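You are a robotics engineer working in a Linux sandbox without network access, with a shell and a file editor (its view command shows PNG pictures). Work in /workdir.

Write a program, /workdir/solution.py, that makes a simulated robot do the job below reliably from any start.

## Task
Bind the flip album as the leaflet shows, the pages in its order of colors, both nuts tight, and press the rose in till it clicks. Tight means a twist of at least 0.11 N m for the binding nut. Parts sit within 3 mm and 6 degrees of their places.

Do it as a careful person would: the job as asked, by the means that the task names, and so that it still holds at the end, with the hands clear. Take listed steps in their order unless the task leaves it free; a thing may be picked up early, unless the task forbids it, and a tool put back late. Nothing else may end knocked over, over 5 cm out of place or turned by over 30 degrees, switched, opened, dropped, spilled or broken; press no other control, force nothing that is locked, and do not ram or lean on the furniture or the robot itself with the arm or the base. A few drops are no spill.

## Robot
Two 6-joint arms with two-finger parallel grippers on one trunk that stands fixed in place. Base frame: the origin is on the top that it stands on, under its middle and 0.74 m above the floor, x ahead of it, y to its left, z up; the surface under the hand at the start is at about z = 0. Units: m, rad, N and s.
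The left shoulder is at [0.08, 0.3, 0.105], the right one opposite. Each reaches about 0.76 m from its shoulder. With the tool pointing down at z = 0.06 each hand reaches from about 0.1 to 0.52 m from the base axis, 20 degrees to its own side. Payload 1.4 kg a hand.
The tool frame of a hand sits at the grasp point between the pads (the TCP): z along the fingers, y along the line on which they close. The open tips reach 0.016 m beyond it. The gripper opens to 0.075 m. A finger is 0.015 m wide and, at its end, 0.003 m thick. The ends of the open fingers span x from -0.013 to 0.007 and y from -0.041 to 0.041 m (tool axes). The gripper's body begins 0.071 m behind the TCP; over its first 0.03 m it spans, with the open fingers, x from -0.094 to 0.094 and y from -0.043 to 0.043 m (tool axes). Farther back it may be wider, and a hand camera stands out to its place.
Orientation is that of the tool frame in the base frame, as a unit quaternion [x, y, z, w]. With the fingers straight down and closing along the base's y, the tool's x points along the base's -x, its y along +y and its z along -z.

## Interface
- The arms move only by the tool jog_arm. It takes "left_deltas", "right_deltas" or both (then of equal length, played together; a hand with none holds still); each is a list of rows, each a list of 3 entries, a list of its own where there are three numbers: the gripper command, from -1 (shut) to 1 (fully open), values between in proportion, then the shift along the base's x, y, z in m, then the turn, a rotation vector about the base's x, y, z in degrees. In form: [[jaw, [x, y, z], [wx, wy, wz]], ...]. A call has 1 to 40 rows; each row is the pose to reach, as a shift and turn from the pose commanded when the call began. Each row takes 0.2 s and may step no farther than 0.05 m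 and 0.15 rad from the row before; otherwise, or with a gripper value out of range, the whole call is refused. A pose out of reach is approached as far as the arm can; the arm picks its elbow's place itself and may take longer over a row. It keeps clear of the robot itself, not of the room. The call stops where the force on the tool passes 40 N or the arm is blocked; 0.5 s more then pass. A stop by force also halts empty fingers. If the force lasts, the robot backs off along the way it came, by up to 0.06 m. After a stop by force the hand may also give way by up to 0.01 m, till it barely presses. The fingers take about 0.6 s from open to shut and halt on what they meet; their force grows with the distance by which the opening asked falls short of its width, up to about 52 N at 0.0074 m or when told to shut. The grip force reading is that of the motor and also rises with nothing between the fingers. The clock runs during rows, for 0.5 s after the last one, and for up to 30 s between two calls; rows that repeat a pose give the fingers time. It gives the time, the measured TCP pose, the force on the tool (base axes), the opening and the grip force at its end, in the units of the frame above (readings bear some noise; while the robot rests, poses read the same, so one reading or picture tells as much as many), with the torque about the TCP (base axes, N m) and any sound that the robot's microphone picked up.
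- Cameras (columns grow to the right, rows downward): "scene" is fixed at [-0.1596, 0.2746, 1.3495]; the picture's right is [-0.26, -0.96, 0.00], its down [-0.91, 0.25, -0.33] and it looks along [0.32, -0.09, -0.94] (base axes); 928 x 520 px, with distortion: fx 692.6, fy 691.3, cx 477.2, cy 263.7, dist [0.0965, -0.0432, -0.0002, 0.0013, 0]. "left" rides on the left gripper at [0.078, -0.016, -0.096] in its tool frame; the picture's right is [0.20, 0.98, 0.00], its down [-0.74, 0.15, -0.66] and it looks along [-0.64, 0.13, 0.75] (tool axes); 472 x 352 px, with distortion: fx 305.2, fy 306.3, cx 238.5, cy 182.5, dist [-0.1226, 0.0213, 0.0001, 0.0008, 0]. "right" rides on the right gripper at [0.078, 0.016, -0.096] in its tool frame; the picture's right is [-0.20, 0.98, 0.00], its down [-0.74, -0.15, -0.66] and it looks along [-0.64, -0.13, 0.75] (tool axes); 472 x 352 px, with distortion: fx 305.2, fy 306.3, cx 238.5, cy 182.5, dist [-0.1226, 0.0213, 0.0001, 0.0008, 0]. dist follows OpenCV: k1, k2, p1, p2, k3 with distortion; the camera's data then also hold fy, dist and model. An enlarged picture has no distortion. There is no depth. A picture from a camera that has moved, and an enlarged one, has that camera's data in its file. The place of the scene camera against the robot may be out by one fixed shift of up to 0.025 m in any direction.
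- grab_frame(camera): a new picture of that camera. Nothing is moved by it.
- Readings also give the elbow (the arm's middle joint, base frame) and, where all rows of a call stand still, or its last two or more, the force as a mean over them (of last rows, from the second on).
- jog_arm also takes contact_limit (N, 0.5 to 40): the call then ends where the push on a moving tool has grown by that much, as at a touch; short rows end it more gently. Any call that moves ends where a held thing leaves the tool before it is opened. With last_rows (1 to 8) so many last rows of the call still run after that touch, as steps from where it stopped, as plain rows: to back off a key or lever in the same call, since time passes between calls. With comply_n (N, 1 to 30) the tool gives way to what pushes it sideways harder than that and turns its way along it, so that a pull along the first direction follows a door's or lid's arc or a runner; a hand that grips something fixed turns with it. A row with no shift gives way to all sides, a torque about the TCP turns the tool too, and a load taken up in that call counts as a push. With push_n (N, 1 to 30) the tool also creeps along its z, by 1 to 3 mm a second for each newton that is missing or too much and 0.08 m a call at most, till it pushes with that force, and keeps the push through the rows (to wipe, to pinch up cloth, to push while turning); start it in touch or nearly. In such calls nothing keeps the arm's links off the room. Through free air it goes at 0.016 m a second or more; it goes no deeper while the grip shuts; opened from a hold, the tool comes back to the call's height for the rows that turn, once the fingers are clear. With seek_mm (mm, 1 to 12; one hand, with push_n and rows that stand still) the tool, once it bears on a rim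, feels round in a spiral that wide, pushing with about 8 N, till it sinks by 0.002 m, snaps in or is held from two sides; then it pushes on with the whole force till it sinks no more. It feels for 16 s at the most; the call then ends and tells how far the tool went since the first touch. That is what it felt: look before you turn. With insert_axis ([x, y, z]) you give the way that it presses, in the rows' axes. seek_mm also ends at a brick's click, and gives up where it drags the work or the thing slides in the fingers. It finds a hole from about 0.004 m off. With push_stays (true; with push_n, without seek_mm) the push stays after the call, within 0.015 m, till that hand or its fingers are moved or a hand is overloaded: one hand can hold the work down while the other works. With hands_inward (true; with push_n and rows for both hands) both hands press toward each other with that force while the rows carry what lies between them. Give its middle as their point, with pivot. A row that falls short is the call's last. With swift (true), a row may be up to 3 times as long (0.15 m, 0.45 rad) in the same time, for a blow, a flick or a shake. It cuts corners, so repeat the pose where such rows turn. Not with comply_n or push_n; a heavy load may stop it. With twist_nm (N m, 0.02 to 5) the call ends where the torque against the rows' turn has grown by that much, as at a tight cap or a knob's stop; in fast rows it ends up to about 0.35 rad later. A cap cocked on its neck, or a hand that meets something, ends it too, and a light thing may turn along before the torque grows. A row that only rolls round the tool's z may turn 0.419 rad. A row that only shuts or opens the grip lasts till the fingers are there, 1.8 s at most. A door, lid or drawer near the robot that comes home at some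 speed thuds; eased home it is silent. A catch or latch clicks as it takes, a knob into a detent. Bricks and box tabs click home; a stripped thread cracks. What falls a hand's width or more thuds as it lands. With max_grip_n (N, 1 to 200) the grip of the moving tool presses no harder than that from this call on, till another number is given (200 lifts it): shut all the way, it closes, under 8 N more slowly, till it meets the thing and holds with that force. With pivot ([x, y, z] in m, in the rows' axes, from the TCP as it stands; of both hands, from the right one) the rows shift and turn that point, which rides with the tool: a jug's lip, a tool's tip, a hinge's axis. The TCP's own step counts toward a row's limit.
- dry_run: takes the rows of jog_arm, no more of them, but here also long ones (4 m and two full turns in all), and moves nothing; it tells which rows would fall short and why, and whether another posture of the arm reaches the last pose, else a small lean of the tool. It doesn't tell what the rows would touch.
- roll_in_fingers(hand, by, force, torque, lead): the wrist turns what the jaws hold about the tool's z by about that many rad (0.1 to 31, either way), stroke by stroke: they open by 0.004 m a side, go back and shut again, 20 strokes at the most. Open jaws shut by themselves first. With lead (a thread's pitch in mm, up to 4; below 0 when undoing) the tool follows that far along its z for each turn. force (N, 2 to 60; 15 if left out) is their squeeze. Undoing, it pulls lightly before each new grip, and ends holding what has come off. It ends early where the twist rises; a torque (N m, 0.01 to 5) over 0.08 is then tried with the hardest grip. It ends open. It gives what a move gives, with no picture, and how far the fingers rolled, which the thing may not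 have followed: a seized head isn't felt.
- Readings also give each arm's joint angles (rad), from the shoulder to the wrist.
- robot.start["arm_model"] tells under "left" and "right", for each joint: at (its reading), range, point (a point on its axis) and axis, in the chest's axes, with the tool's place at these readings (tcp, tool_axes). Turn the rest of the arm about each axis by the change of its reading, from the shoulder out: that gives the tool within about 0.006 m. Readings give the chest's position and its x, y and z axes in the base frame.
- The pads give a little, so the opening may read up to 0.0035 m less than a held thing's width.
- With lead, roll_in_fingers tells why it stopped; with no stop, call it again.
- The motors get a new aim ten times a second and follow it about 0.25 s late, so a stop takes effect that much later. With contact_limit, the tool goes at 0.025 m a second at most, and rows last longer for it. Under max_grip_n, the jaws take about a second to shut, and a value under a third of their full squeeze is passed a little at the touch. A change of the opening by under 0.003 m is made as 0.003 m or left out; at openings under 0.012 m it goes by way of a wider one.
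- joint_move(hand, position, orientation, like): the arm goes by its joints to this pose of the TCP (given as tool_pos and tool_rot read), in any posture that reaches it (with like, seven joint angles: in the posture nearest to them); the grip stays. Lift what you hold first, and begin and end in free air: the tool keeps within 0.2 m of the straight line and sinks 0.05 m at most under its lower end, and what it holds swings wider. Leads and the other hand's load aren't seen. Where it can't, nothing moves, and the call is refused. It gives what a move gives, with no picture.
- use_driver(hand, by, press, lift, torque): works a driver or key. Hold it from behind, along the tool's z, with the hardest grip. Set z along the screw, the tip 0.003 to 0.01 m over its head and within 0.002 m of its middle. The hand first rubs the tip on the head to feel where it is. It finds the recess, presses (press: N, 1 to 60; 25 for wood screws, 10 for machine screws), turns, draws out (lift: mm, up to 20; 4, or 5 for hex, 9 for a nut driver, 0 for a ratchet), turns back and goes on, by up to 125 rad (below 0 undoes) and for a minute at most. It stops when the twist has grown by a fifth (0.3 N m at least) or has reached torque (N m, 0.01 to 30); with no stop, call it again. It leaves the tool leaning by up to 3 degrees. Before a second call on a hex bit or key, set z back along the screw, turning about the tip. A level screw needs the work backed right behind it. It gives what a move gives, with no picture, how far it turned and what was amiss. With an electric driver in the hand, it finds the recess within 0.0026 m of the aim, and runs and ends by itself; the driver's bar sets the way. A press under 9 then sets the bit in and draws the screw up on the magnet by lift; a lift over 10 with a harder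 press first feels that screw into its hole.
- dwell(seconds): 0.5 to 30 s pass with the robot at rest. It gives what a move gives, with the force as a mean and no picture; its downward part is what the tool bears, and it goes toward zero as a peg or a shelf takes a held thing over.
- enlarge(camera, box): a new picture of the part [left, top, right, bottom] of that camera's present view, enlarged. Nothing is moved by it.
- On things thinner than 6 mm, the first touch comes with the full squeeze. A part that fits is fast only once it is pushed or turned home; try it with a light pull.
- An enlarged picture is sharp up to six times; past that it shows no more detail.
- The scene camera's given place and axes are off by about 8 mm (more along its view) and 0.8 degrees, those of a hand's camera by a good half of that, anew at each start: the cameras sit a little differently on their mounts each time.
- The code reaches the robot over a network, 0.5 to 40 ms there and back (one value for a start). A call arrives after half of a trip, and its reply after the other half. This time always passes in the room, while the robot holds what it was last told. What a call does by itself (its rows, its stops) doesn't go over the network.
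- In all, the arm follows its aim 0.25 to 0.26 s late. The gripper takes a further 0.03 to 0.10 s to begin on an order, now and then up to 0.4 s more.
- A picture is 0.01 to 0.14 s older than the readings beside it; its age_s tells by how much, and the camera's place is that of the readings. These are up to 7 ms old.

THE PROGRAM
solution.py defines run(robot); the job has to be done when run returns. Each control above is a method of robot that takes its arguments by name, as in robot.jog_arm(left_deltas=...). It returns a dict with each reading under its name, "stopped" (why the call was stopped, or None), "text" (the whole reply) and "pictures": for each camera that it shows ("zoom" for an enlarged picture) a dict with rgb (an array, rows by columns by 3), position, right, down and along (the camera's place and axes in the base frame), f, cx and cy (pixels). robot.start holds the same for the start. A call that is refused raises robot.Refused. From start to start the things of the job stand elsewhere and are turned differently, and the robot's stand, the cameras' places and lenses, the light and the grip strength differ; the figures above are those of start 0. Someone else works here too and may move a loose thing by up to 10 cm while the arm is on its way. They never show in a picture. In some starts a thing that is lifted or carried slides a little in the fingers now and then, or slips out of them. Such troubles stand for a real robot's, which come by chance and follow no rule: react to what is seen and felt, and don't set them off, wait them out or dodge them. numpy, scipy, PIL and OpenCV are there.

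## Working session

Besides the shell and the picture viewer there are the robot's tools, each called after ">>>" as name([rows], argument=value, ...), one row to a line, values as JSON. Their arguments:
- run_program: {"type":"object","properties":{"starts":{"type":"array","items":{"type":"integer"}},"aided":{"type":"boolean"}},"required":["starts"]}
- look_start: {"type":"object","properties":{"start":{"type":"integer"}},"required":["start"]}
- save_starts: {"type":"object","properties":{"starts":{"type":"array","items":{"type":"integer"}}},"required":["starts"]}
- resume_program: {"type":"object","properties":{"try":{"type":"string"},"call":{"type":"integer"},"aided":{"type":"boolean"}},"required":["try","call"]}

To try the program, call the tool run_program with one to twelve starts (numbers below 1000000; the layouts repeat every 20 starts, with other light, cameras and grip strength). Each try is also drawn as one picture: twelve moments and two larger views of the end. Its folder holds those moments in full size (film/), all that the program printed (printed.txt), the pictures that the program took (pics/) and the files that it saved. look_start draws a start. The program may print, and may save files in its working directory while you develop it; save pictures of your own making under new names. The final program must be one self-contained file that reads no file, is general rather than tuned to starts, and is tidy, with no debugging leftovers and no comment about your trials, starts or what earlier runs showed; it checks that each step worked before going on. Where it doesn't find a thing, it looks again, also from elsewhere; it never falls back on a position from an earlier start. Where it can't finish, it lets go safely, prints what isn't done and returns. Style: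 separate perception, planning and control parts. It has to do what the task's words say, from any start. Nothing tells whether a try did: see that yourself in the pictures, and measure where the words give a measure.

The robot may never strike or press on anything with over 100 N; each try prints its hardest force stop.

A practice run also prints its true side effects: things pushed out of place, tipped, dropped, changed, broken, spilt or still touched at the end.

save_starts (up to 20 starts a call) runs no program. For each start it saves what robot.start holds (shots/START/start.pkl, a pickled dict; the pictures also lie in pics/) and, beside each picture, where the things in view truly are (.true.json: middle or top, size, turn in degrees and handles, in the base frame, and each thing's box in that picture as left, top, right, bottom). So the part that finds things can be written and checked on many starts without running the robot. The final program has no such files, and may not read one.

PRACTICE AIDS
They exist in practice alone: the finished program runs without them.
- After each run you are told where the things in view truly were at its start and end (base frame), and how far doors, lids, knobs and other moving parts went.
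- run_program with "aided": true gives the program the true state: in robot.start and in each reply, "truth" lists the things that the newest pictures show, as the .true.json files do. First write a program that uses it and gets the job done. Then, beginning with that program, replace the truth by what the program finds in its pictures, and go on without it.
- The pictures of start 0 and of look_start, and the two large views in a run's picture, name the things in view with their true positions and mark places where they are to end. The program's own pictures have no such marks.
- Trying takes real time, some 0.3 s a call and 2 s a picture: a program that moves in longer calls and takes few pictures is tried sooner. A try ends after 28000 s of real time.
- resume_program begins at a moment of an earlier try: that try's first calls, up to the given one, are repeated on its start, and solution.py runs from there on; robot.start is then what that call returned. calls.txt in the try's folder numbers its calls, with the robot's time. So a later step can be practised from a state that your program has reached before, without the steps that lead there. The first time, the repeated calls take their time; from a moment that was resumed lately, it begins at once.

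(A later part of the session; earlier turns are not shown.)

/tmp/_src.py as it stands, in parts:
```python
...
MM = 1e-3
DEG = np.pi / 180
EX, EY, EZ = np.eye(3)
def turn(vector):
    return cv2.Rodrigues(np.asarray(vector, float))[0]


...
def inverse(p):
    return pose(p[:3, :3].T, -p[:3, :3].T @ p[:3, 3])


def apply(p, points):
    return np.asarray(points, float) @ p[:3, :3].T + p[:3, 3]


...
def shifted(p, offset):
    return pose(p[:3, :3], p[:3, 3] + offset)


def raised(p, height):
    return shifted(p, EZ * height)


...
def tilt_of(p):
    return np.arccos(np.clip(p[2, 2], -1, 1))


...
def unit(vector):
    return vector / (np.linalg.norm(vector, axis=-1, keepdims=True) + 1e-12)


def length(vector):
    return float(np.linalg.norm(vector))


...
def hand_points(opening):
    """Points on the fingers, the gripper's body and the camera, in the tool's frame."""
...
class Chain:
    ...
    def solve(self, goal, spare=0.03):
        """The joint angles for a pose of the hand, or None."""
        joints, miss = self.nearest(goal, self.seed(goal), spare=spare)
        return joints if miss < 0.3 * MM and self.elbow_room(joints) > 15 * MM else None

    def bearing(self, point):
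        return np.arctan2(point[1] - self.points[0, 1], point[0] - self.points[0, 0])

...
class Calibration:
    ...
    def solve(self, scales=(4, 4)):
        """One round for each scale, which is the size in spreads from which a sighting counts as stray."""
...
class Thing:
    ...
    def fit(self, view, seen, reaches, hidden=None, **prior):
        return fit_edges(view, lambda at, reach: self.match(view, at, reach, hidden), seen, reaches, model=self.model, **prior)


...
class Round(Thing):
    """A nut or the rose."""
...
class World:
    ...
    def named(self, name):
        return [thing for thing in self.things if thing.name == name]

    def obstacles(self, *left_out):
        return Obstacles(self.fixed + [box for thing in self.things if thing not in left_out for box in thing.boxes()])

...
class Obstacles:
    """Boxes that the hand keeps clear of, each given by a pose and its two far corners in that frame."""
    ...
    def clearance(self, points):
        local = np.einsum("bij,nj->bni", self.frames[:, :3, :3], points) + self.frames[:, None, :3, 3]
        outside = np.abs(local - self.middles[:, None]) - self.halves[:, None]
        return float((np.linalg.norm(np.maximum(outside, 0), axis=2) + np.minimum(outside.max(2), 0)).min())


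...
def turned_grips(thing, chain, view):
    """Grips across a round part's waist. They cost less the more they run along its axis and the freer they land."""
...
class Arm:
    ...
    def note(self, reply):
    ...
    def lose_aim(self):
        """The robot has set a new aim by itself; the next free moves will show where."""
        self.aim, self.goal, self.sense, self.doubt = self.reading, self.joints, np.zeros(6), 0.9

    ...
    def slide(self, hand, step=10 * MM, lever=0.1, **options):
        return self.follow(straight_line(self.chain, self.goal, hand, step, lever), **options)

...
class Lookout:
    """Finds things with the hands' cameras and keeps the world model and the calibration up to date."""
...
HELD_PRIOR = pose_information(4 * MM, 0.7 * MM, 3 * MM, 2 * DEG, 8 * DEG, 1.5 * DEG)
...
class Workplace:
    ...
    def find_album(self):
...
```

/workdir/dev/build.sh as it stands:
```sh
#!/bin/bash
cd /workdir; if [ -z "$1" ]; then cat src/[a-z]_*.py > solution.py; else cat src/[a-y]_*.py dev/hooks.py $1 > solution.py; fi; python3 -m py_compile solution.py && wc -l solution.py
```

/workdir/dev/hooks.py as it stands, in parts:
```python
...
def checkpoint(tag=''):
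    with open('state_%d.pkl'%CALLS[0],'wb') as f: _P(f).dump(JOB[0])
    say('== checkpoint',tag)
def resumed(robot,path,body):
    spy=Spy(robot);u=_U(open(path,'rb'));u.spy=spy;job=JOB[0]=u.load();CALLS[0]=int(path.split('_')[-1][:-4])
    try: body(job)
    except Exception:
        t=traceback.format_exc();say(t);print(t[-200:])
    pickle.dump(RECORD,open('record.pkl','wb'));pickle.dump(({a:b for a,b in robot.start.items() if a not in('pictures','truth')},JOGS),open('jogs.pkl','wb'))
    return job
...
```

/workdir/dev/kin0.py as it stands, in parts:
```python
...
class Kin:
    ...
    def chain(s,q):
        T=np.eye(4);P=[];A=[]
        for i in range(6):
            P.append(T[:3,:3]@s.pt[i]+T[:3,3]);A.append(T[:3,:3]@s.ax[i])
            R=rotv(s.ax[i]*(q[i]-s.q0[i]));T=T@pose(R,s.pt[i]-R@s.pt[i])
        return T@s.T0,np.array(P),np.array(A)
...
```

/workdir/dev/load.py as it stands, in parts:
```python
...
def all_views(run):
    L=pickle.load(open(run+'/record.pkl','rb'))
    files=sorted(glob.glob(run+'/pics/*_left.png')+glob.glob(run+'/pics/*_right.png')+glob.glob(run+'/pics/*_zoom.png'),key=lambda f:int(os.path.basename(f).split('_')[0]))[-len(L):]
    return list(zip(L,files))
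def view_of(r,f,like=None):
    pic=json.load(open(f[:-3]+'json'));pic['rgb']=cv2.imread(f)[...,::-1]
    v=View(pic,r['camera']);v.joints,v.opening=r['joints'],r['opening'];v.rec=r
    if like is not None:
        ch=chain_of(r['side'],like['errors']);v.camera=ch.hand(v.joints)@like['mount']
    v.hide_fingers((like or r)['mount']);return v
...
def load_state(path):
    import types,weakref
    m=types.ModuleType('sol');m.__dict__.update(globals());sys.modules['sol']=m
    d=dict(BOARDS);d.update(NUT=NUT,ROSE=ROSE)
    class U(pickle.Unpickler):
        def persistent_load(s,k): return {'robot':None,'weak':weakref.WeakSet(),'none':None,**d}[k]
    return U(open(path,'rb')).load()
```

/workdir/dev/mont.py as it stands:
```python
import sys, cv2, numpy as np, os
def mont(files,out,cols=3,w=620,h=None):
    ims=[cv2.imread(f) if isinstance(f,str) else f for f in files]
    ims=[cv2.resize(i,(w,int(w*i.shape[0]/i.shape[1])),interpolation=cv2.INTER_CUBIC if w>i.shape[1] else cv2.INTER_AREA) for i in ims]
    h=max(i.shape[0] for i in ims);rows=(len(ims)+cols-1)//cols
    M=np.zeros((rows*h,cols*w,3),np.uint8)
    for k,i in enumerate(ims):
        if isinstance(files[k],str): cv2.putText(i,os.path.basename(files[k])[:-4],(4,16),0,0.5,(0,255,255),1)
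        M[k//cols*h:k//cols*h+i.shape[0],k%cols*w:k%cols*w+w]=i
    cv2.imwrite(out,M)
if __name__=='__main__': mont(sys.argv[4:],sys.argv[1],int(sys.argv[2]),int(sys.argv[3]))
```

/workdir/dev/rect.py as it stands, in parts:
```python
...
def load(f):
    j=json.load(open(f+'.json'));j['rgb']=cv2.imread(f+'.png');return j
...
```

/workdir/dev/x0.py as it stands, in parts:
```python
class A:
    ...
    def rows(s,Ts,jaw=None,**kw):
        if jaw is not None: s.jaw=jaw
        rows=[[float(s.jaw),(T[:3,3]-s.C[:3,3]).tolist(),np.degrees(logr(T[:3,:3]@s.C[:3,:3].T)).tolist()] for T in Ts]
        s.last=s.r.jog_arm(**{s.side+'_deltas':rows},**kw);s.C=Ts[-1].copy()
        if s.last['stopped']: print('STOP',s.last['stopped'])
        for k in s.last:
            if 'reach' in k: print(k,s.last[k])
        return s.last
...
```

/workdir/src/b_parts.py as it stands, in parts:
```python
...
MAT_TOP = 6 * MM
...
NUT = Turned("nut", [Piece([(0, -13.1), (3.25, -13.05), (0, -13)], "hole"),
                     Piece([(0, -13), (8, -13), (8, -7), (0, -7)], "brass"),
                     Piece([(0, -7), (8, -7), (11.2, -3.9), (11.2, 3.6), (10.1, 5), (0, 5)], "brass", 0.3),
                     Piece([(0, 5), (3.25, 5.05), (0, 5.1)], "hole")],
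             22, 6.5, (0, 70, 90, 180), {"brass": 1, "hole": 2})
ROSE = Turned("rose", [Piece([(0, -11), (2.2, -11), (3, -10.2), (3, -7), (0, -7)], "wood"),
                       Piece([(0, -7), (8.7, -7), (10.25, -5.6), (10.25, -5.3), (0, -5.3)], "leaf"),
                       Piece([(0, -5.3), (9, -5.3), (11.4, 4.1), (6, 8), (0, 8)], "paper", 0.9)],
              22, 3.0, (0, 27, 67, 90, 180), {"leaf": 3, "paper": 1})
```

View /workdir/v/a.png

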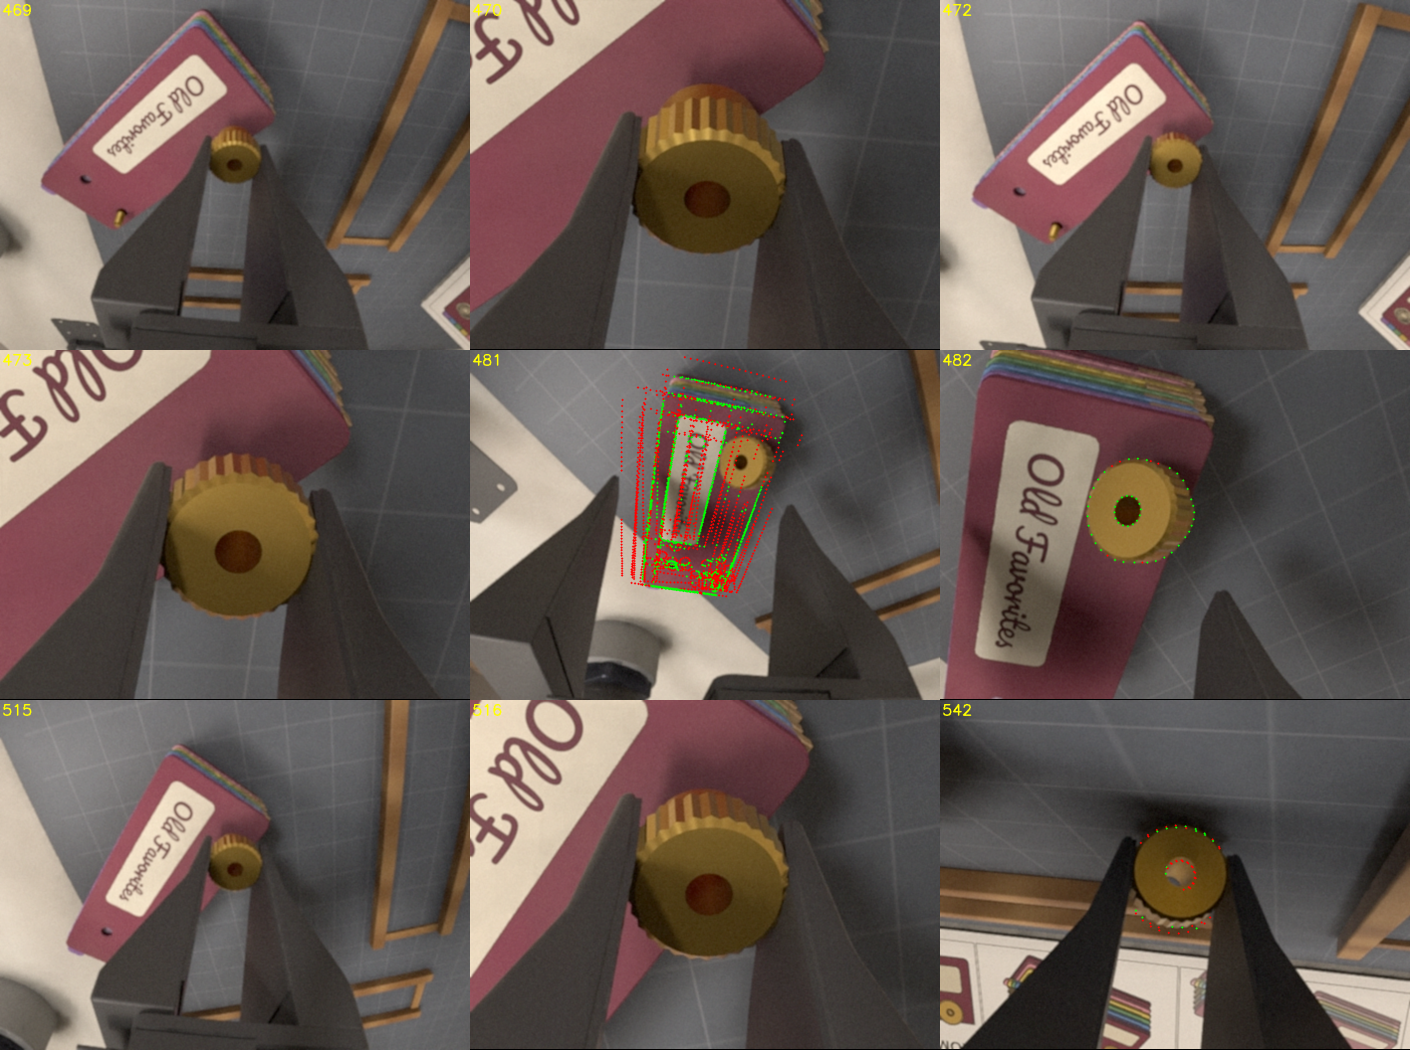

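```bash
cd /workdir; cat > dev/hov.py <<'EOF'
exec(open('/workdir/dev/load.py').read())
for run in sys.argv[1:]:
    L=pickle.load(open('/workdir/runs/%s/record.pkl'%run,'rb'));rows=[]
    for i,r in enumerate(L[:-2]):
        A=[f for f in r['fits'] if f['name'].startswith('Album')];N=[f for f in L[i+1]['fits'] if f['name'].startswith('Round')]
        if not(A and N and r['held'] is not None and len(A)==1): continue
        name=N[0]['name'][6:];part={'nut':NUT,'rose':ROSE}[name]
        nf=max(N,key=lambda f:f['share']);held=r['mount']@nf['seen'];prior=HELD_PRIOR
        sight,axes=held[:3,3]-r['mount'][:3,3],r['held'][:3,:3];w=axes@(prior.diagonal()[:3]*(1,0,1)*(sight@axes));raw=held
        held=shifted(held,-sight*((held-r['held'])[:3,3]@w)/(sight@w))
        mid=EZ*(part.foot+part.top)/2
        toA=inverse(A[0]['seen'])@inverse(r['mount'])
        est=apply(toA@held,mid);estraw=apply(toA@raw,mid)
        T=r['truth'];B=[t for t in T if t['name']=='back cover'];F=[t for t in T if t['name']=='front cover'];R=[t for t in T if name in t['name'] and t['centre'][2]>.066 and 'hold' not in t['name']]
        if not(B and R): continue
        B=B[0];R=max(R,key=lambda t:t['centre'][2]);tr=turn(-EZ*B['yaw']*DEG)@(np.array(R['centre'])-(*B['centre'][:2],MAT_TOP))
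        hd=toA[:3,:3]@(-EX);hd=unit(hd*(1,1,0));M=np.array([hd,np.cross(EZ,hd),EZ])
        rows.append((name,r['call'],M@(est-tr)*1e3,M@(estraw-tr)*1e3,held[:3,3]*1e3,(r['camera']@A[0]['seen'])[2,3]*1e3,R['tilt'],tilt_of(toA@held)/DEG,tilt_of(r['camera']@A[0]['seen'])/DEG))
    for name in('nut','rose'):
        X=[x for x in rows if x[0]==name]
        if X: print(run,name,len(X),'err',np.mean([x[2] for x in X],0).round(1),'sd',np.std([x[2] for x in X],0).round(1),'raw',np.mean([x[3] for x in X],0).round(1),'held',np.mean([x[4] for x in X],0).round(1),'albz %.1f tilt true %.0f est %.0f alb %.1f'%tuple(np.mean([x[5:] for x in X],0)))
EOF
python3 dev/hov.py $(cd runs; ls -d 040_* 039_*)
```

```text
039_start0 nut 2 err [0.5 0.2 0.4] sd [0.6 0.3 0.2] raw [ 1.1  0.3 -0.6] held [0.6 0.3 5.4] albz 5.4 tilt true 2 est 1 alb 0.0
039_start1 nut 2 err [0.7 0.2 0.2] sd [1.  0.5 0.2] raw [0.3 0.2 0.7] held [1.8 0.4 9.6] albz 5.5 tilt true 0 est 0 alb 0.1
039_start1 rose 1 err [ 1.5  0.6 -1.7] sd [0. 0. 0.] raw [ 1.7  0.7 -2. ] held [ 0.7  0.3 13.4] albz 5.4 tilt true 8 est 3 alb 0.0
039_start10 nut 3 err [ 1.1 -0.1 -0.5] sd [0.3 0.4 0.6] raw [ 0.6 -0.2  0.1] held [-0.1  0.5  8.6] albz 5.6 tilt true 1 est 1 alb 0.1
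039_start10 rose 1 err [ 1.3 -0.  -1.3] sd [0. 0. 0.] raw [ 0.9 -0.1 -0.8] held [-0.7  0.6 12. ] albz 5.6 tilt true 1 est 2 alb 0.0
039_start11 nut 18 err [1.3 0.2 0.1] sd [0.7 0.3 0.4] raw [0.7 0.1 0.9] held [-0.9  0.5  9.7] albz 5.7 tilt true 1 est 0 alb 0.1
039_start2 nut 1 err [ 1.8  0.5 -0.1] sd [0. 0. 0.] raw [1.6 0.4 0.1] held [1.3 0.3 7.7] albz 5.6 tilt true 0 est 0 alb 0.0
039_start3 nut 2 err [ 1.6  0.7 -0.2] sd [1.1 0.4 0.2] raw [0.4 0.5 0.5] held [-0.5  0.4 11. ] albz 5.5 tilt true 0 est 0 alb 0.1
039_start3 rose 1 err [ 0.7  1.4 -0.2] sd [0. 0. 0.] raw [0.4 1.3 0.3] held [ 0.2  0.5 12.9] albz 5.4 tilt true 0 est 2 alb 0.1
039_start6 nut 3 err [1.5 0.3 0.2] sd [0.1 0.2 0.2] raw [1.5 0.3 0.2] held [-0.4  0.2  9.9] albz 5.4 tilt true 1 est 0 alb 0.1
039_start6 rose 1 err [ 1.   0.6 -0.5] sd [0. 0. 0.] raw [ 1.6  0.7 -1.3] held [-1.6  0.2 12.5] albz 5.5 tilt true 2 est 1 alb 0.0
039_start7 nut 6 err [ 0.4 -0.8  0.5] sd [0.6 0.7 0.4] raw [-0.2 -0.9  0.8] held [ 1.8  0.4 10.8] albz 5.4 tilt true 1 est 0 alb 0.2
039_start7 rose 1 err [ 0.6  0.9 -0.3] sd [0. 0. 0.] raw [ 0.8  0.9 -0.5] held [ 0.4  0.4 13.9] albz 5.8 tilt true 1 est 0 alb 0.0
039_start9 nut 6 err [ 1.5 -0.3 -0.8] sd [0.7 0.5 0.7] raw [ 0.4 -0.6  0.6] held [ 0.2  0.7 11. ] albz 5.8 tilt true 1 est 1 alb 0.1
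040_start0 nut 12 err [ 2.   0.2 -1.1] sd [0.5 1.  0.4] raw [ 1.3  0.1 -0.2] held [ 0.1  0.4 10.1] albz 5.9 tilt true 1 est 1 alb 0.0
040_start0 rose 16 err [ 3.4 -0.  -3. ] sd [0.8 2.1 0.9] raw [ 2.3 -0.2 -1.7] held [-1.7  0.8 12.7] albz 5.5 tilt true 4 est 8 alb 0.0
040_start12 nut 12 err [ 0.5 -0.2  0. ] sd [0.5 0.5 0.5] raw [ 0.5 -0.2  0.1] held [0.5 0.5 9.2] albz 5.9 tilt true 0 est 1 alb 0.0
040_start12 rose 3 err [ 0.3 -0.3  1.5] sd [0.4 0.3 0.5] raw [ 1.2 -0.1  0.1] held [ 2.8  0.2 13.8] albz 5.3 tilt true 1 est 1 alb 0.0
040_start13 nut 8 err [ 0.5  0.6 -0.4] sd [0.4 0.4 0.5] raw [ 0.2  0.5 -0. ] held [ 0.4  0.3 10.2] albz 6.0 tilt true 2 est 2 alb 0.0
040_start14 nut 6 err [ 0.1 -0.3  0.6] sd [1.2 0.5 0.9] raw [ 0.7 -0.2 -0.1] held [0.9 0.2 9.9] albz 5.9 tilt true 1 est 1 alb 0.1
040_start16 nut 13 err [ 1.8  0.4 -0.5] sd [0.4 0.5 0.4] raw [1.4 0.3 0.1] held [-0.7  0.3  9.4] albz 6.0 tilt true 1 est 1 alb 0.0
040_start16 rose 1 err [1.3 0.6 0. ] sd [0. 0. 0.] raw [1.2 0.6 0.2] held [-3.1  0.4 10.8] albz 5.7 tilt true 1 est 1 alb 0.0
040_start17 nut 11 err [ 1.4 -0.2 -0.9] sd [0.9 1.1 0.5] raw [ 0.5 -0.3  0.4] held [0.5 0.5 8.8] albz 6.1 tilt true 1 est 1 alb 0.0
040_start17 rose 1 err [ 1.6  1.3 -2.3] sd [0. 0. 0.] raw [ 1.1  1.2 -1.7] held [-0.1  0.6 13. ] albz 5.7 tilt true 1 est 0 alb 0.0
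040_start18 nut 30 err [ 1.8  0.4 -1.2] sd [0.4 0.4 0.4] raw [ 1.2  0.3 -0.4] held [ 0.4  0.4 10.3] albz 5.5 tilt true 1 est 1 alb 0.0
040_start19 nut 2 err [-0.4  0.6  0.2] sd [0.1 0.3 0.2] raw [-0.4  0.6  0.1] held [ 0.7  0.2 10.2] albz 5.9 tilt true 0 est 1 alb 0.0
040_start4 nut 3 err [ 0.7  0.8 -0.5] sd [0.8 0.1 0.7] raw [0.2 0.7 0.2] held [-0.1  0.5 10.4] albz 5.7 tilt true 1 est 1 alb 0.0
040_start4 rose 1 err [ 0.8  0.3 -0. ] sd [0. 0. 0.] raw [0.5 0.3 0.4] held [-0.2  0.5 13.3] albz 5.5 tilt true 2 est 4 alb 0.0
040_start5 nut 5 err [ 1.2 -0.8 -0.1] sd [0.2 3.2 0.7] raw [ 1.2 -0.8 -0.2] held [0.1 0.3 9.7] albz 6.0 tilt true 1 est 2 alb 0.0
040_start5 rose 1 err [ 1.7  1.1 -2.1] sd [0. 0. 0.] raw [ 1.4  1.  -1.6] held [-0.6  0.8 13. ] albz 5.4 tilt true 2 est 3 alb 0.0
040_start9 nut 11 err [ 1.9  0.4 -0.9] sd [0.7 0.5 0.7] raw [1.1 0.3 0.1] held [-0.8  0.6  9.8] albz 6.1 tilt true 1 est 1 alb 0.0
040_start9 rose 21 err [ 3.8  0.5 -4. ] sd [0.8 0.5 1.2] raw [ 3.   0.4 -3. ] held [-1.2  1.1 13.4] albz 5.6 tilt true 3 est 1 alb 0.0
```

```bash
cd /workdir; for s in 0 9 12; do echo "== $s"; awk '/checkpoint press the rose/{f=1} f' runs/040_start$s/log.txt | grep -E "   in|press [0-9]|seated|grip |SETBACK|rearr|DONE" | sed 's/^c[0-9]* *//; s/{} //; s/ \[\]$//' | cut -c1-70 | head -19 | paste -sd'|' | cut -c1-900; done
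cat > /tmp/t.py <<'EOF'
exec(open('/workdir/dev/load.py').read())
L=all_views('/workdir/runs/041_start18')
for c in (459,464,470,516):
    r,f=[x for x in L if x[0]['call']==c][0];v=view_of(r,f);seen=inverse(r['mount'])@r['held'];T=Round(NUT,np.eye(4));o=[]
    for d in(-4,-2,0,2,4):
        s=shifted(seen,unit(seen[:3,3])*d*MM)
        for it in range(3): fit=T.fit(v,s,(5,3,2),information=HELD_PRIOR);s=fit.seen;o.append('%.1f'%((length(s[:3,3])-length(seen[:3,3]))*1e3))
        o.append('|')
    print(c,' '.join(o))
EOF
python3 /tmp/t.py; sed -n '/^def fit_edges/,/^def /p' src/c_view.py
```

```text
== 0
grip rose 0 0.0212 14.2 (1.7 0.0 0.7 | 0.2 0.2 -0.2)|SETBACK rose 0.0212 [0.2296 0.1988 0.0793]|grip rose 0 0.0212 13.2 (0.7 0.9 0.2 | 0.0 0.2 -0.2)|in [0.7 -0.6 1.6] [1.1 0.4 0.3]|press 7 [-0.8 0 7.4] 67.37|press 12 [-3.5 0.2 13.1] 66.92|press 16 [-3.3 -1.6 16.5] 66.6|press 16 {'seek_mm': 3} [-0.2 0.5 11.9] 67.38|SETBACK rose 0.0211 [0.2283 0.1944 0.0777]|grip rose 1.207e-06 0.0212 13.3 (0.8 0.2 -0.2 | 0.1 -0.0 -0.1)|in [0 0.3 1.7] [1.2 1.2 0.8]|press 7 [-1.7 -1.7 9.4] 70.06|press 12 [-2.2 -0.7 13.6] 69.43|press 16 [-4.4 -2.4 17.7] 67.33|press 16 {'seek_mm': 3} [-0.6 2 11.8] 67.11|in [-0.1 -0.5 1] [0.8 -0.2 2]|press 7 [-1.8 0.3 8.3] 68.24|press 12 [-3.1 -0.9 12.8] 68.06|press 16 [-5.5 -1.7 17.5] 67.56
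== 9
grip rose 143.9 0.0208 13.5 (6.9 0.9 -7.4 | 0.0 0.4 -0.3)|rearrange rose left [0.14 0.6 0.0117] 140 100.1|grip rose 52.72 0.0214 14 (5.8 -0.4 -5.1 | 0.4 -0.2 -0.0)|rearrange rose left [0.1 0.6 0.0112] 46.88 6.876|grip rose 0 0.0214 13.3 (-0.8 0.5 0.1 | 0.2 0.0 -0.1)|in [0.3 -0.8 1.8] [0.1 0.2 1.6]|press 7 [0.8 -1.4 8.5] 69.53|press 12 [-0.1 -2 13.7] 69.09|press 16 [-0.6 -1.8 16.4] 68.78|press 16 {'seek_mm': 3} [-2.1 -1 10.2] 68.83|in [-0.2 -0.4 1.5] [1.1 2.1 3.9]|press 7 [1.1 -1 8.2] 69.6|press 12 [0.6 -2 14.3] 69.08|press 16 [-0.8 -1.2 15.1] 67.62|press 16 {'seek_mm': 3} [-2.3 -0.3 8.9] 67.63|in [0.4 -0.6 2.6] [0.3 0.6 1.6]|press 7 [1 -0.9 9.9] 68.52|press 12 [0.7 -1.1 13.5] 68.16|press 16 [-0.1 -0.9 16.7] 67.43
== 12
grip rose 2.094 0.0211 14.8 (-0.2 -0.1 -0.4 | -0.1 -0.3 -0.3)|in [0.5 1.2 5] [1.9 -1.1 6]|in [-1.6 -1.1 5.1] [1.1 -0.6 4]|in [0.9 0.2 3.3] [1.9 -0.4 2.2]|press 7 [0.1 -0.7 9.8] 70.54 ['snap']|seated rose [-0.7 -1.3 -0.3] 0|DONE
459 -0.7 -0.2 -0.1 | -0.4 -0.3 -0.3 | -0.3 -0.3 -0.2 | 0.0 -0.2 -0.2 | 0.2 -0.2 -0.3 |
464 -1.1 -0.7 -0.6 | -0.8 -0.6 -0.6 | -0.5 -0.5 -0.5 | -0.1 -0.4 -0.5 | 0.2 -0.3 -0.5 |
470 -1.5 -1.3 -1.2 | -1.3 -1.2 -1.2 | -1.1 -1.2 -1.2 | -0.9 -1.2 -1.2 | -0.5 -1.2 -1.2 |
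516 -3.0 -1.9 -2.1 | -2.6 -2.3 -1.6 | -2.3 -1.9 -1.4 | -1.9 -2.1 -2.1 | -1.3 -1.6 -1.5 |
def fit_edges(view, match, seen, reaches, prior=None, information=LOOSE_PRIOR, model=None):
    """Moves a model till its edges lie on those in the picture. match(seen, reach) finds the edges."""
    prior = seen if prior is None else prior
    for reach in reaches:
        matches = match(seen, reach)
        if not matches.weights.any():
            break
        for scale in (reach, 0.6 * reach, 0.4 * reach):
            errors, slopes = matches.errors(view, seen), matches.slopes(view, seen)
            weights = matches.weights / (1 + (errors / scale) ** 2) ** 2 / EDGE_NOISE ** 2
            pull = slopes.T @ (weights * errors) + information @ pose_vector(inverse(seen) @ prior)
            seen = seen @ pose_from(np.linalg.solve(slopes.T @ (slopes * weights[:, None]) + information, pull))
    return Fit(view, seen, matches, model)


def fit_board(view, board, seen, reaches=(8, 5, 3, 2), **prior):
```

```bash
cd /workdir; for d in runs/040_start* runs/039_start*; do grep -B2 "\['snap'\]" $d/log.txt | grep -E "press [0-9]|   in " | sed 's/^c[0-9]* *//; s/{} //; s/ \[\]$//' | head -3 | paste -sd'|' | sed "s|^|${d:5} |" | grep snap; done; grep -c "checkpoint stroke" runs/040*/log.txt | tr '\n' ' '; echo; for d in runs/040_start*; do echo -n "${d:9} "; grep -c "MISSED [^n]" $d/log.txt | tr '\n' ' '; grep -c PRESS $d/log.txt | tr '\n' ' '; grep SETBACK $d/log.txt | awk '{printf "%s%s ", $1,$3}'; echo; done
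```

```text
040_start0 press 16 [1 -1.5 17.8] 66.54|press 16 {'seek_mm': 3} [-0.6 0.4 0.1] 66.91 ['snap']
040_start12 in [0.9 0.2 3.3] [1.9 -0.4 2.2]|press 7 [0.1 -0.7 9.8] 70.54 ['snap']
040_start16 press 7 [1.2 -1.9 9.4] 67.48|press 12 [0.4 -1.5 13.3] 66.13 ['snap']
040_start17 press 7 [0.2 -2.5 9.2] 67.74|press 12 [0.7 -1 13.4] 66.67 ['snap']
040_start4 in [0.5 0.3 1.7] [-0.8 0.5 1.2]|press 7 [0.9 -0.7 8.8] 68.31 ['snap']
040_start5 in [0.4 -0.3 2.6] [-0.5 0.9 1.8]|press 7 [0.7 -1.8 9.7] 66.96 ['snap']
040_start9 in [0.3 0.4 1.3] [0.8 -0.1 1.5]|press 7 [0.4 -0.6 9.8] 66.32 ['snap']
039_start1 press 7 [0.2 -0.7 5.7] 68.7|press 12 [0 1.9 10.9] 65.73 ['snap']
039_start10 press 12 [0.5 0 8.8] 67.11|press 16 {'seek_mm': 3} [0.3 -0.5 0.7] 67.32 ['snap']
039_start6 in [0.2 -0.1 1.8] [0.3 -0.3 2.6]|press 7 [0.6 0 8.1] 67.17 ['snap']
039_start7 in [0.2 0.2 1.2] [0.8 -0.7 3.5]|press 7 [0.7 -1.2 8.5] 69.29 ['snap']
runs/040_start0/log.txt:20 runs/040_start12/log.txt:20 runs/040_start13/log.txt:21 runs/040_start14/log.txt:21 runs/040_start15/log.txt:0 runs/040_start16/log.txt:20 runs/040_start17/log.txt:20 runs/040_start18/log.txt:0 runs/040_start19/log.txt:10 runs/040_start4/log.txt:22 runs/040_start5/log.txt:20 runs/040_start9/log.txt:20 
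start0 2 0 c511nut c579nut c838nut c1051rose c1106rose c1211rose c1313rose c1419rose 
start12 3 0 c556nut c620nut c651nut c895nut c952nut 
start13 1 0 c439nut 
start14 3 0 
start15 1 0 
start16 1 0 c472nut c755nut c811nut 
start17 2 0 c361purple c477nut c535nut c781nut 
start18 2 0 c499nut c567nut c633nut c710nut c779nut c841nut c910nut c980nut c1047nut c1117nut 
start19 11 0 c413blue 
start4 3 0 
start5 1 0 c617nut 
start9 2 1 c555nut c781nut c1146rose c1248rose c1352rose c1456rose c1564rose 
```

```bash
cd /workdir; cat > dev/n9.py <<'EOF'
def body(job):
    w=job.work;arm=w.arm;arm.note(arm.robot.start);arm.lose_aim();arm.jaw=arm.opening;arm.held=None
    arm.slide(raised(arm.hand,.02))
    try: w.find_album();print('ok')
    except Unfinished as e: print(e)
    checkpoint('end')
def run(robot): resumed(robot,'/workdir/runs/040_start19/state_748.pkl',body)
EOF
dev/build.sh dev/n9.py
cat > /tmp/t.py <<'EOF'
exec(open('/workdir/dev/load.py').read())
def say(*a): pass
job=load_state('/workdir/runs/040_start14/state_1001.pkl')
w=job.work;W=w.world
arm=w.arm;H=w.handler;Lookout.may_stand_at=lambda s,a,j:True
rose=W.named('rose')[0];print(rose.position,rose.place[:3,2],rose.bottom,arm.chain.bearing(rose.position)/DEG,apply(W.mat,np.array([-.175,.315,0])))
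G=turned_grips(rose,arm.chain,None);ob=W.obstacles(rose)
for g in G[::2]:
    h=rose.place@g.hand;P=apply(h,hand_points(g.opening))
    c=[Obstacles([b]).clearance(P) for b in W.fixed]
    print('%d %d cl%.1f box%d ik%s'%(np.arctan2(-h[1,0],-h[0,0])/DEG,g.pitch/DEG,min(c)*1e3,np.argmin(c)-len(c),arm.chain.solve(h,.05) is not None),end=' | ')
EOF
python3 /tmp/t.py
```

```text
2527 solution.py
[0.34 0.39 0.02] [ 0.42 -0.06  0.91] 0.006000000000000002 18.41174230061787 [0.3  0.38 0.  ]
-7 14 cl2.3 box-1 ikFalse | -7 9 cl2.2 box-1 ikFalse | -7 4 cl2.1 box-1 ikFalse | -7 0 cl2.0 box-1 ikFalse | -7 5 cl2.1 box-1 ikTrue | -7 10 cl2.1 box-1 ikTrue | -7 15 cl2.3 box-1 ikTrue | -7 20 cl2.4 box-1 ikTrue | -7 25 cl2.5 box-1 ikTrue | -7 30 cl2.4 box-1 ikTrue | -7 35 cl2.1 box-1 ikTrue | -7 40 cl1.3 box-1 ikTrue | -7 45 cl0.6 box-1 ikTrue | -7 50 cl0.4 box-1 ikTrue | -7 55 cl0.2 box-1 ikTrue | -7 60 cl0.1 box-1 ikTrue | -7 65 cl0.0 box-1 ikTrue | 172 65 cl-6.3 box-1 ikFalse | 172 60 cl-5.9 box-1 ikFalse | 172 55 cl-5.1 box-1 ikFalse | 172 50 cl-3.7 box-1 ikFalse | 172 45 cl-2.4 box-1 ikFalse | 172 40 cl-1.0 box-1 ikFalse | 172 35 cl-0.7 box-1 ikFalse | 172 30 cl-0.7 box-1 ikFalse | 172 25 cl-0.7 box-1 ikFalse | 172 20 cl-0.5 box-1 ikFalse | 172 15 cl-0.3 box-1 ikFalse | 172 10 cl0.4 box-1 ikFalse | 172 5 cl1.3 box-1 ikFalse | 172 0 cl2.1 box-1 ikFalse | 172 4 cl2.3 box-1 ikFalse | 172 9 cl2.3 box-1 ikFalse | 172 14 cl2.5 box-1 ikFalse | 
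```

>>> resume_program(try="040_start19", call=767, aided=true)

```text
start 19: the program ran to its end; ended at 989 s after 26 calls; force stops 0; side effects: none; picture: runs/042_start19/film.png
truly, at the start (base frame, m): back cover middle [0.259, 0.071, 0.033], turned -64.0 degrees; spacer strip middle [0.432, 0.158, 0.017], turned -1.0 degrees; album page middle [0.332, -0.115, 0.019], turned -91.0 degrees; spacer strip middle [0.431, 0.115, 0.017], turned -1.0 degrees; album page middle [0.252, 0.256, 0.019], turned -91.0 degrees; spacer strip middle [0.43, 0.072, 0.017], turned -1.0 degrees; album page middle [0.418, -0.116, 0.019], turned -91.0 degrees; spacer strip middle [0.43, 0.029, 0.017], turned -1.0 degrees; album page middle [0.424, 0.254, 0.019], turned -91.0 degrees; spacer strip middle [0.429, -0.014, 0.017], turned -1.0 degrees; album page middle [0.246, -0.114, 0.017], turned -91.0 degrees; front cover middle [0.338, 0.259, 0.017], turned -91.0 degrees; binding nut middle [0.376, -0.261, 0.015], turned 9.0 degrees; binding nut middle [0.213, -0.282, 0.015], turned 14.0 degrees; paper rose middle [0.214, 0.413, 0.016], turned -35.0 degrees; page rest middle [0.338, 0.259, 0.011], turned -91.0 degrees
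truly, at the end (base frame, m): back cover middle [0.259, 0.081, 0.033], turned -136.0 degrees; album page middle [0.256, 0.078, 0.018], turned -136.0 degrees; album page middle [0.257, 0.078, 0.024], turned -136.0 degrees; album page middle [0.256, 0.079, 0.031], turned -136.0 degrees; album page middle [0.256, 0.079, 0.038], turned -136.0 degrees; album page middle [0.256, 0.079, 0.043], turned -136.0 degrees; front cover middle [0.259, 0.082, 0.047], turned -136.0 degrees; binding nut middle [0.376, -0.261, 0.015], turned 9.0 degrees; binding nut middle [0.306, 0.098, 0.058], turned -63.0 degrees; paper rose middle [0.214, 0.413, 0.016], turned -35.0 degrees; page rest middle [0.333, -0.111, 0.011], turned -91.0 degrees; page rest middle [0.338, 0.259, 0.011], turned -91.0 degrees; spacer rest middle [0.43, 0.072, 0.011], turned -91.0 degrees; project board middle [0.47, 0.072, 0.003], turned -91.0 degrees; rose holder middle [0.3, 0.389, 0.013], turned -91.0 degrees; leaflet middle [0.651, 0.069, 0.139], turned -91.0 degrees
cannot make out how the album lies
```

```bash
cd /workdir && ls && ls src dev runs | head -150 && wc -l src/*
```

```text
__pycache__
bak
dev
old
pics
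runs
shots
solution.py
src
start0
v
dev:
an5.py
an6.py
an7.py
an8.py
an9.py
bench.py
build.sh
cal1.py
cal2.py
cal3.py
cal4.py
colstat.py
cover.py
e1.py
e2.py
e3.py
e4.py
e5.py
e6.py
e7.py
e8.py
ed.py
fing1.py
fing2.py
fit0.py
hooks.py
hov.py
kin0.py
lag.py
layers.py
lg.sh
lint.py
load.py
m1.py
m2.py
m3.py
m4.py
mkbench.py
mont.py
n1.py
n2.py
n3.py
n4.py
n5.py
n6.py
n8.py
n9.py
r1.py
r2.py
rect.py
show.py
t1.py
t10.py
t11.py
t12.py
t13.py
t14.py
t15.py
t2.py
t3.py
t4.py
t5.py
t6.py
t7.py
t8.py
t9.py
x0.py

runs:
002_start1
003_start18
004_start1
005_start1
006_start1
006_start12
006_start16
007_start16
008_start12
009_start0
009_start11
009_start13
009_start14
009_start18
009_start2
009_start4
009_start5
009_start6
009_start9
010_start12
011_start12
012_start12
013_start12
014_start12
015_start12
016_start12
017_start3
018_start3
019_start3
019_start7
020_start20
020_start24
020_start26
020_start29
020_start34
020_start38
021_start40
021_start44
021_start46
021_start49
021_start54
021_start58
022_start58
023_start12
023_start3
024_start12
024_start3
025_start12
026_start12
027_start12
028_start12
029_start12
030_start12
031_start12
032_start12
033_start12
034_start12
035_start12
036_start12
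037_start12
038_start12
039_start0
039_start1
039_start10
039_start11
039_start2
039_start3
039_start4
039_start5
039_start6
039_start7
039_start8
039_start9
040_start0
040_start12
040_start13
040_start14
040_start15
040_start16
040_start17
   128 src/a_geometry.py
   151 src/b_parts.py
   154 src/b_robot.py
   234 src/c_view.py
   132 src/d_boards.py
   147 src/d_turned.py
    63 src/e_calibration.py
   190 src/e_world.py
   211 src/f_plan.py
   185 src/g_control.py
   172 src/h_look.py
   215 src/i_handle.py
   108 src/j_place.py
    85 src/k_stack.py
    58 src/l_fit.py
   158 src/m_nuts.py
    47 src/y_job.py
     9 src/z_main.py
  2447 total
```

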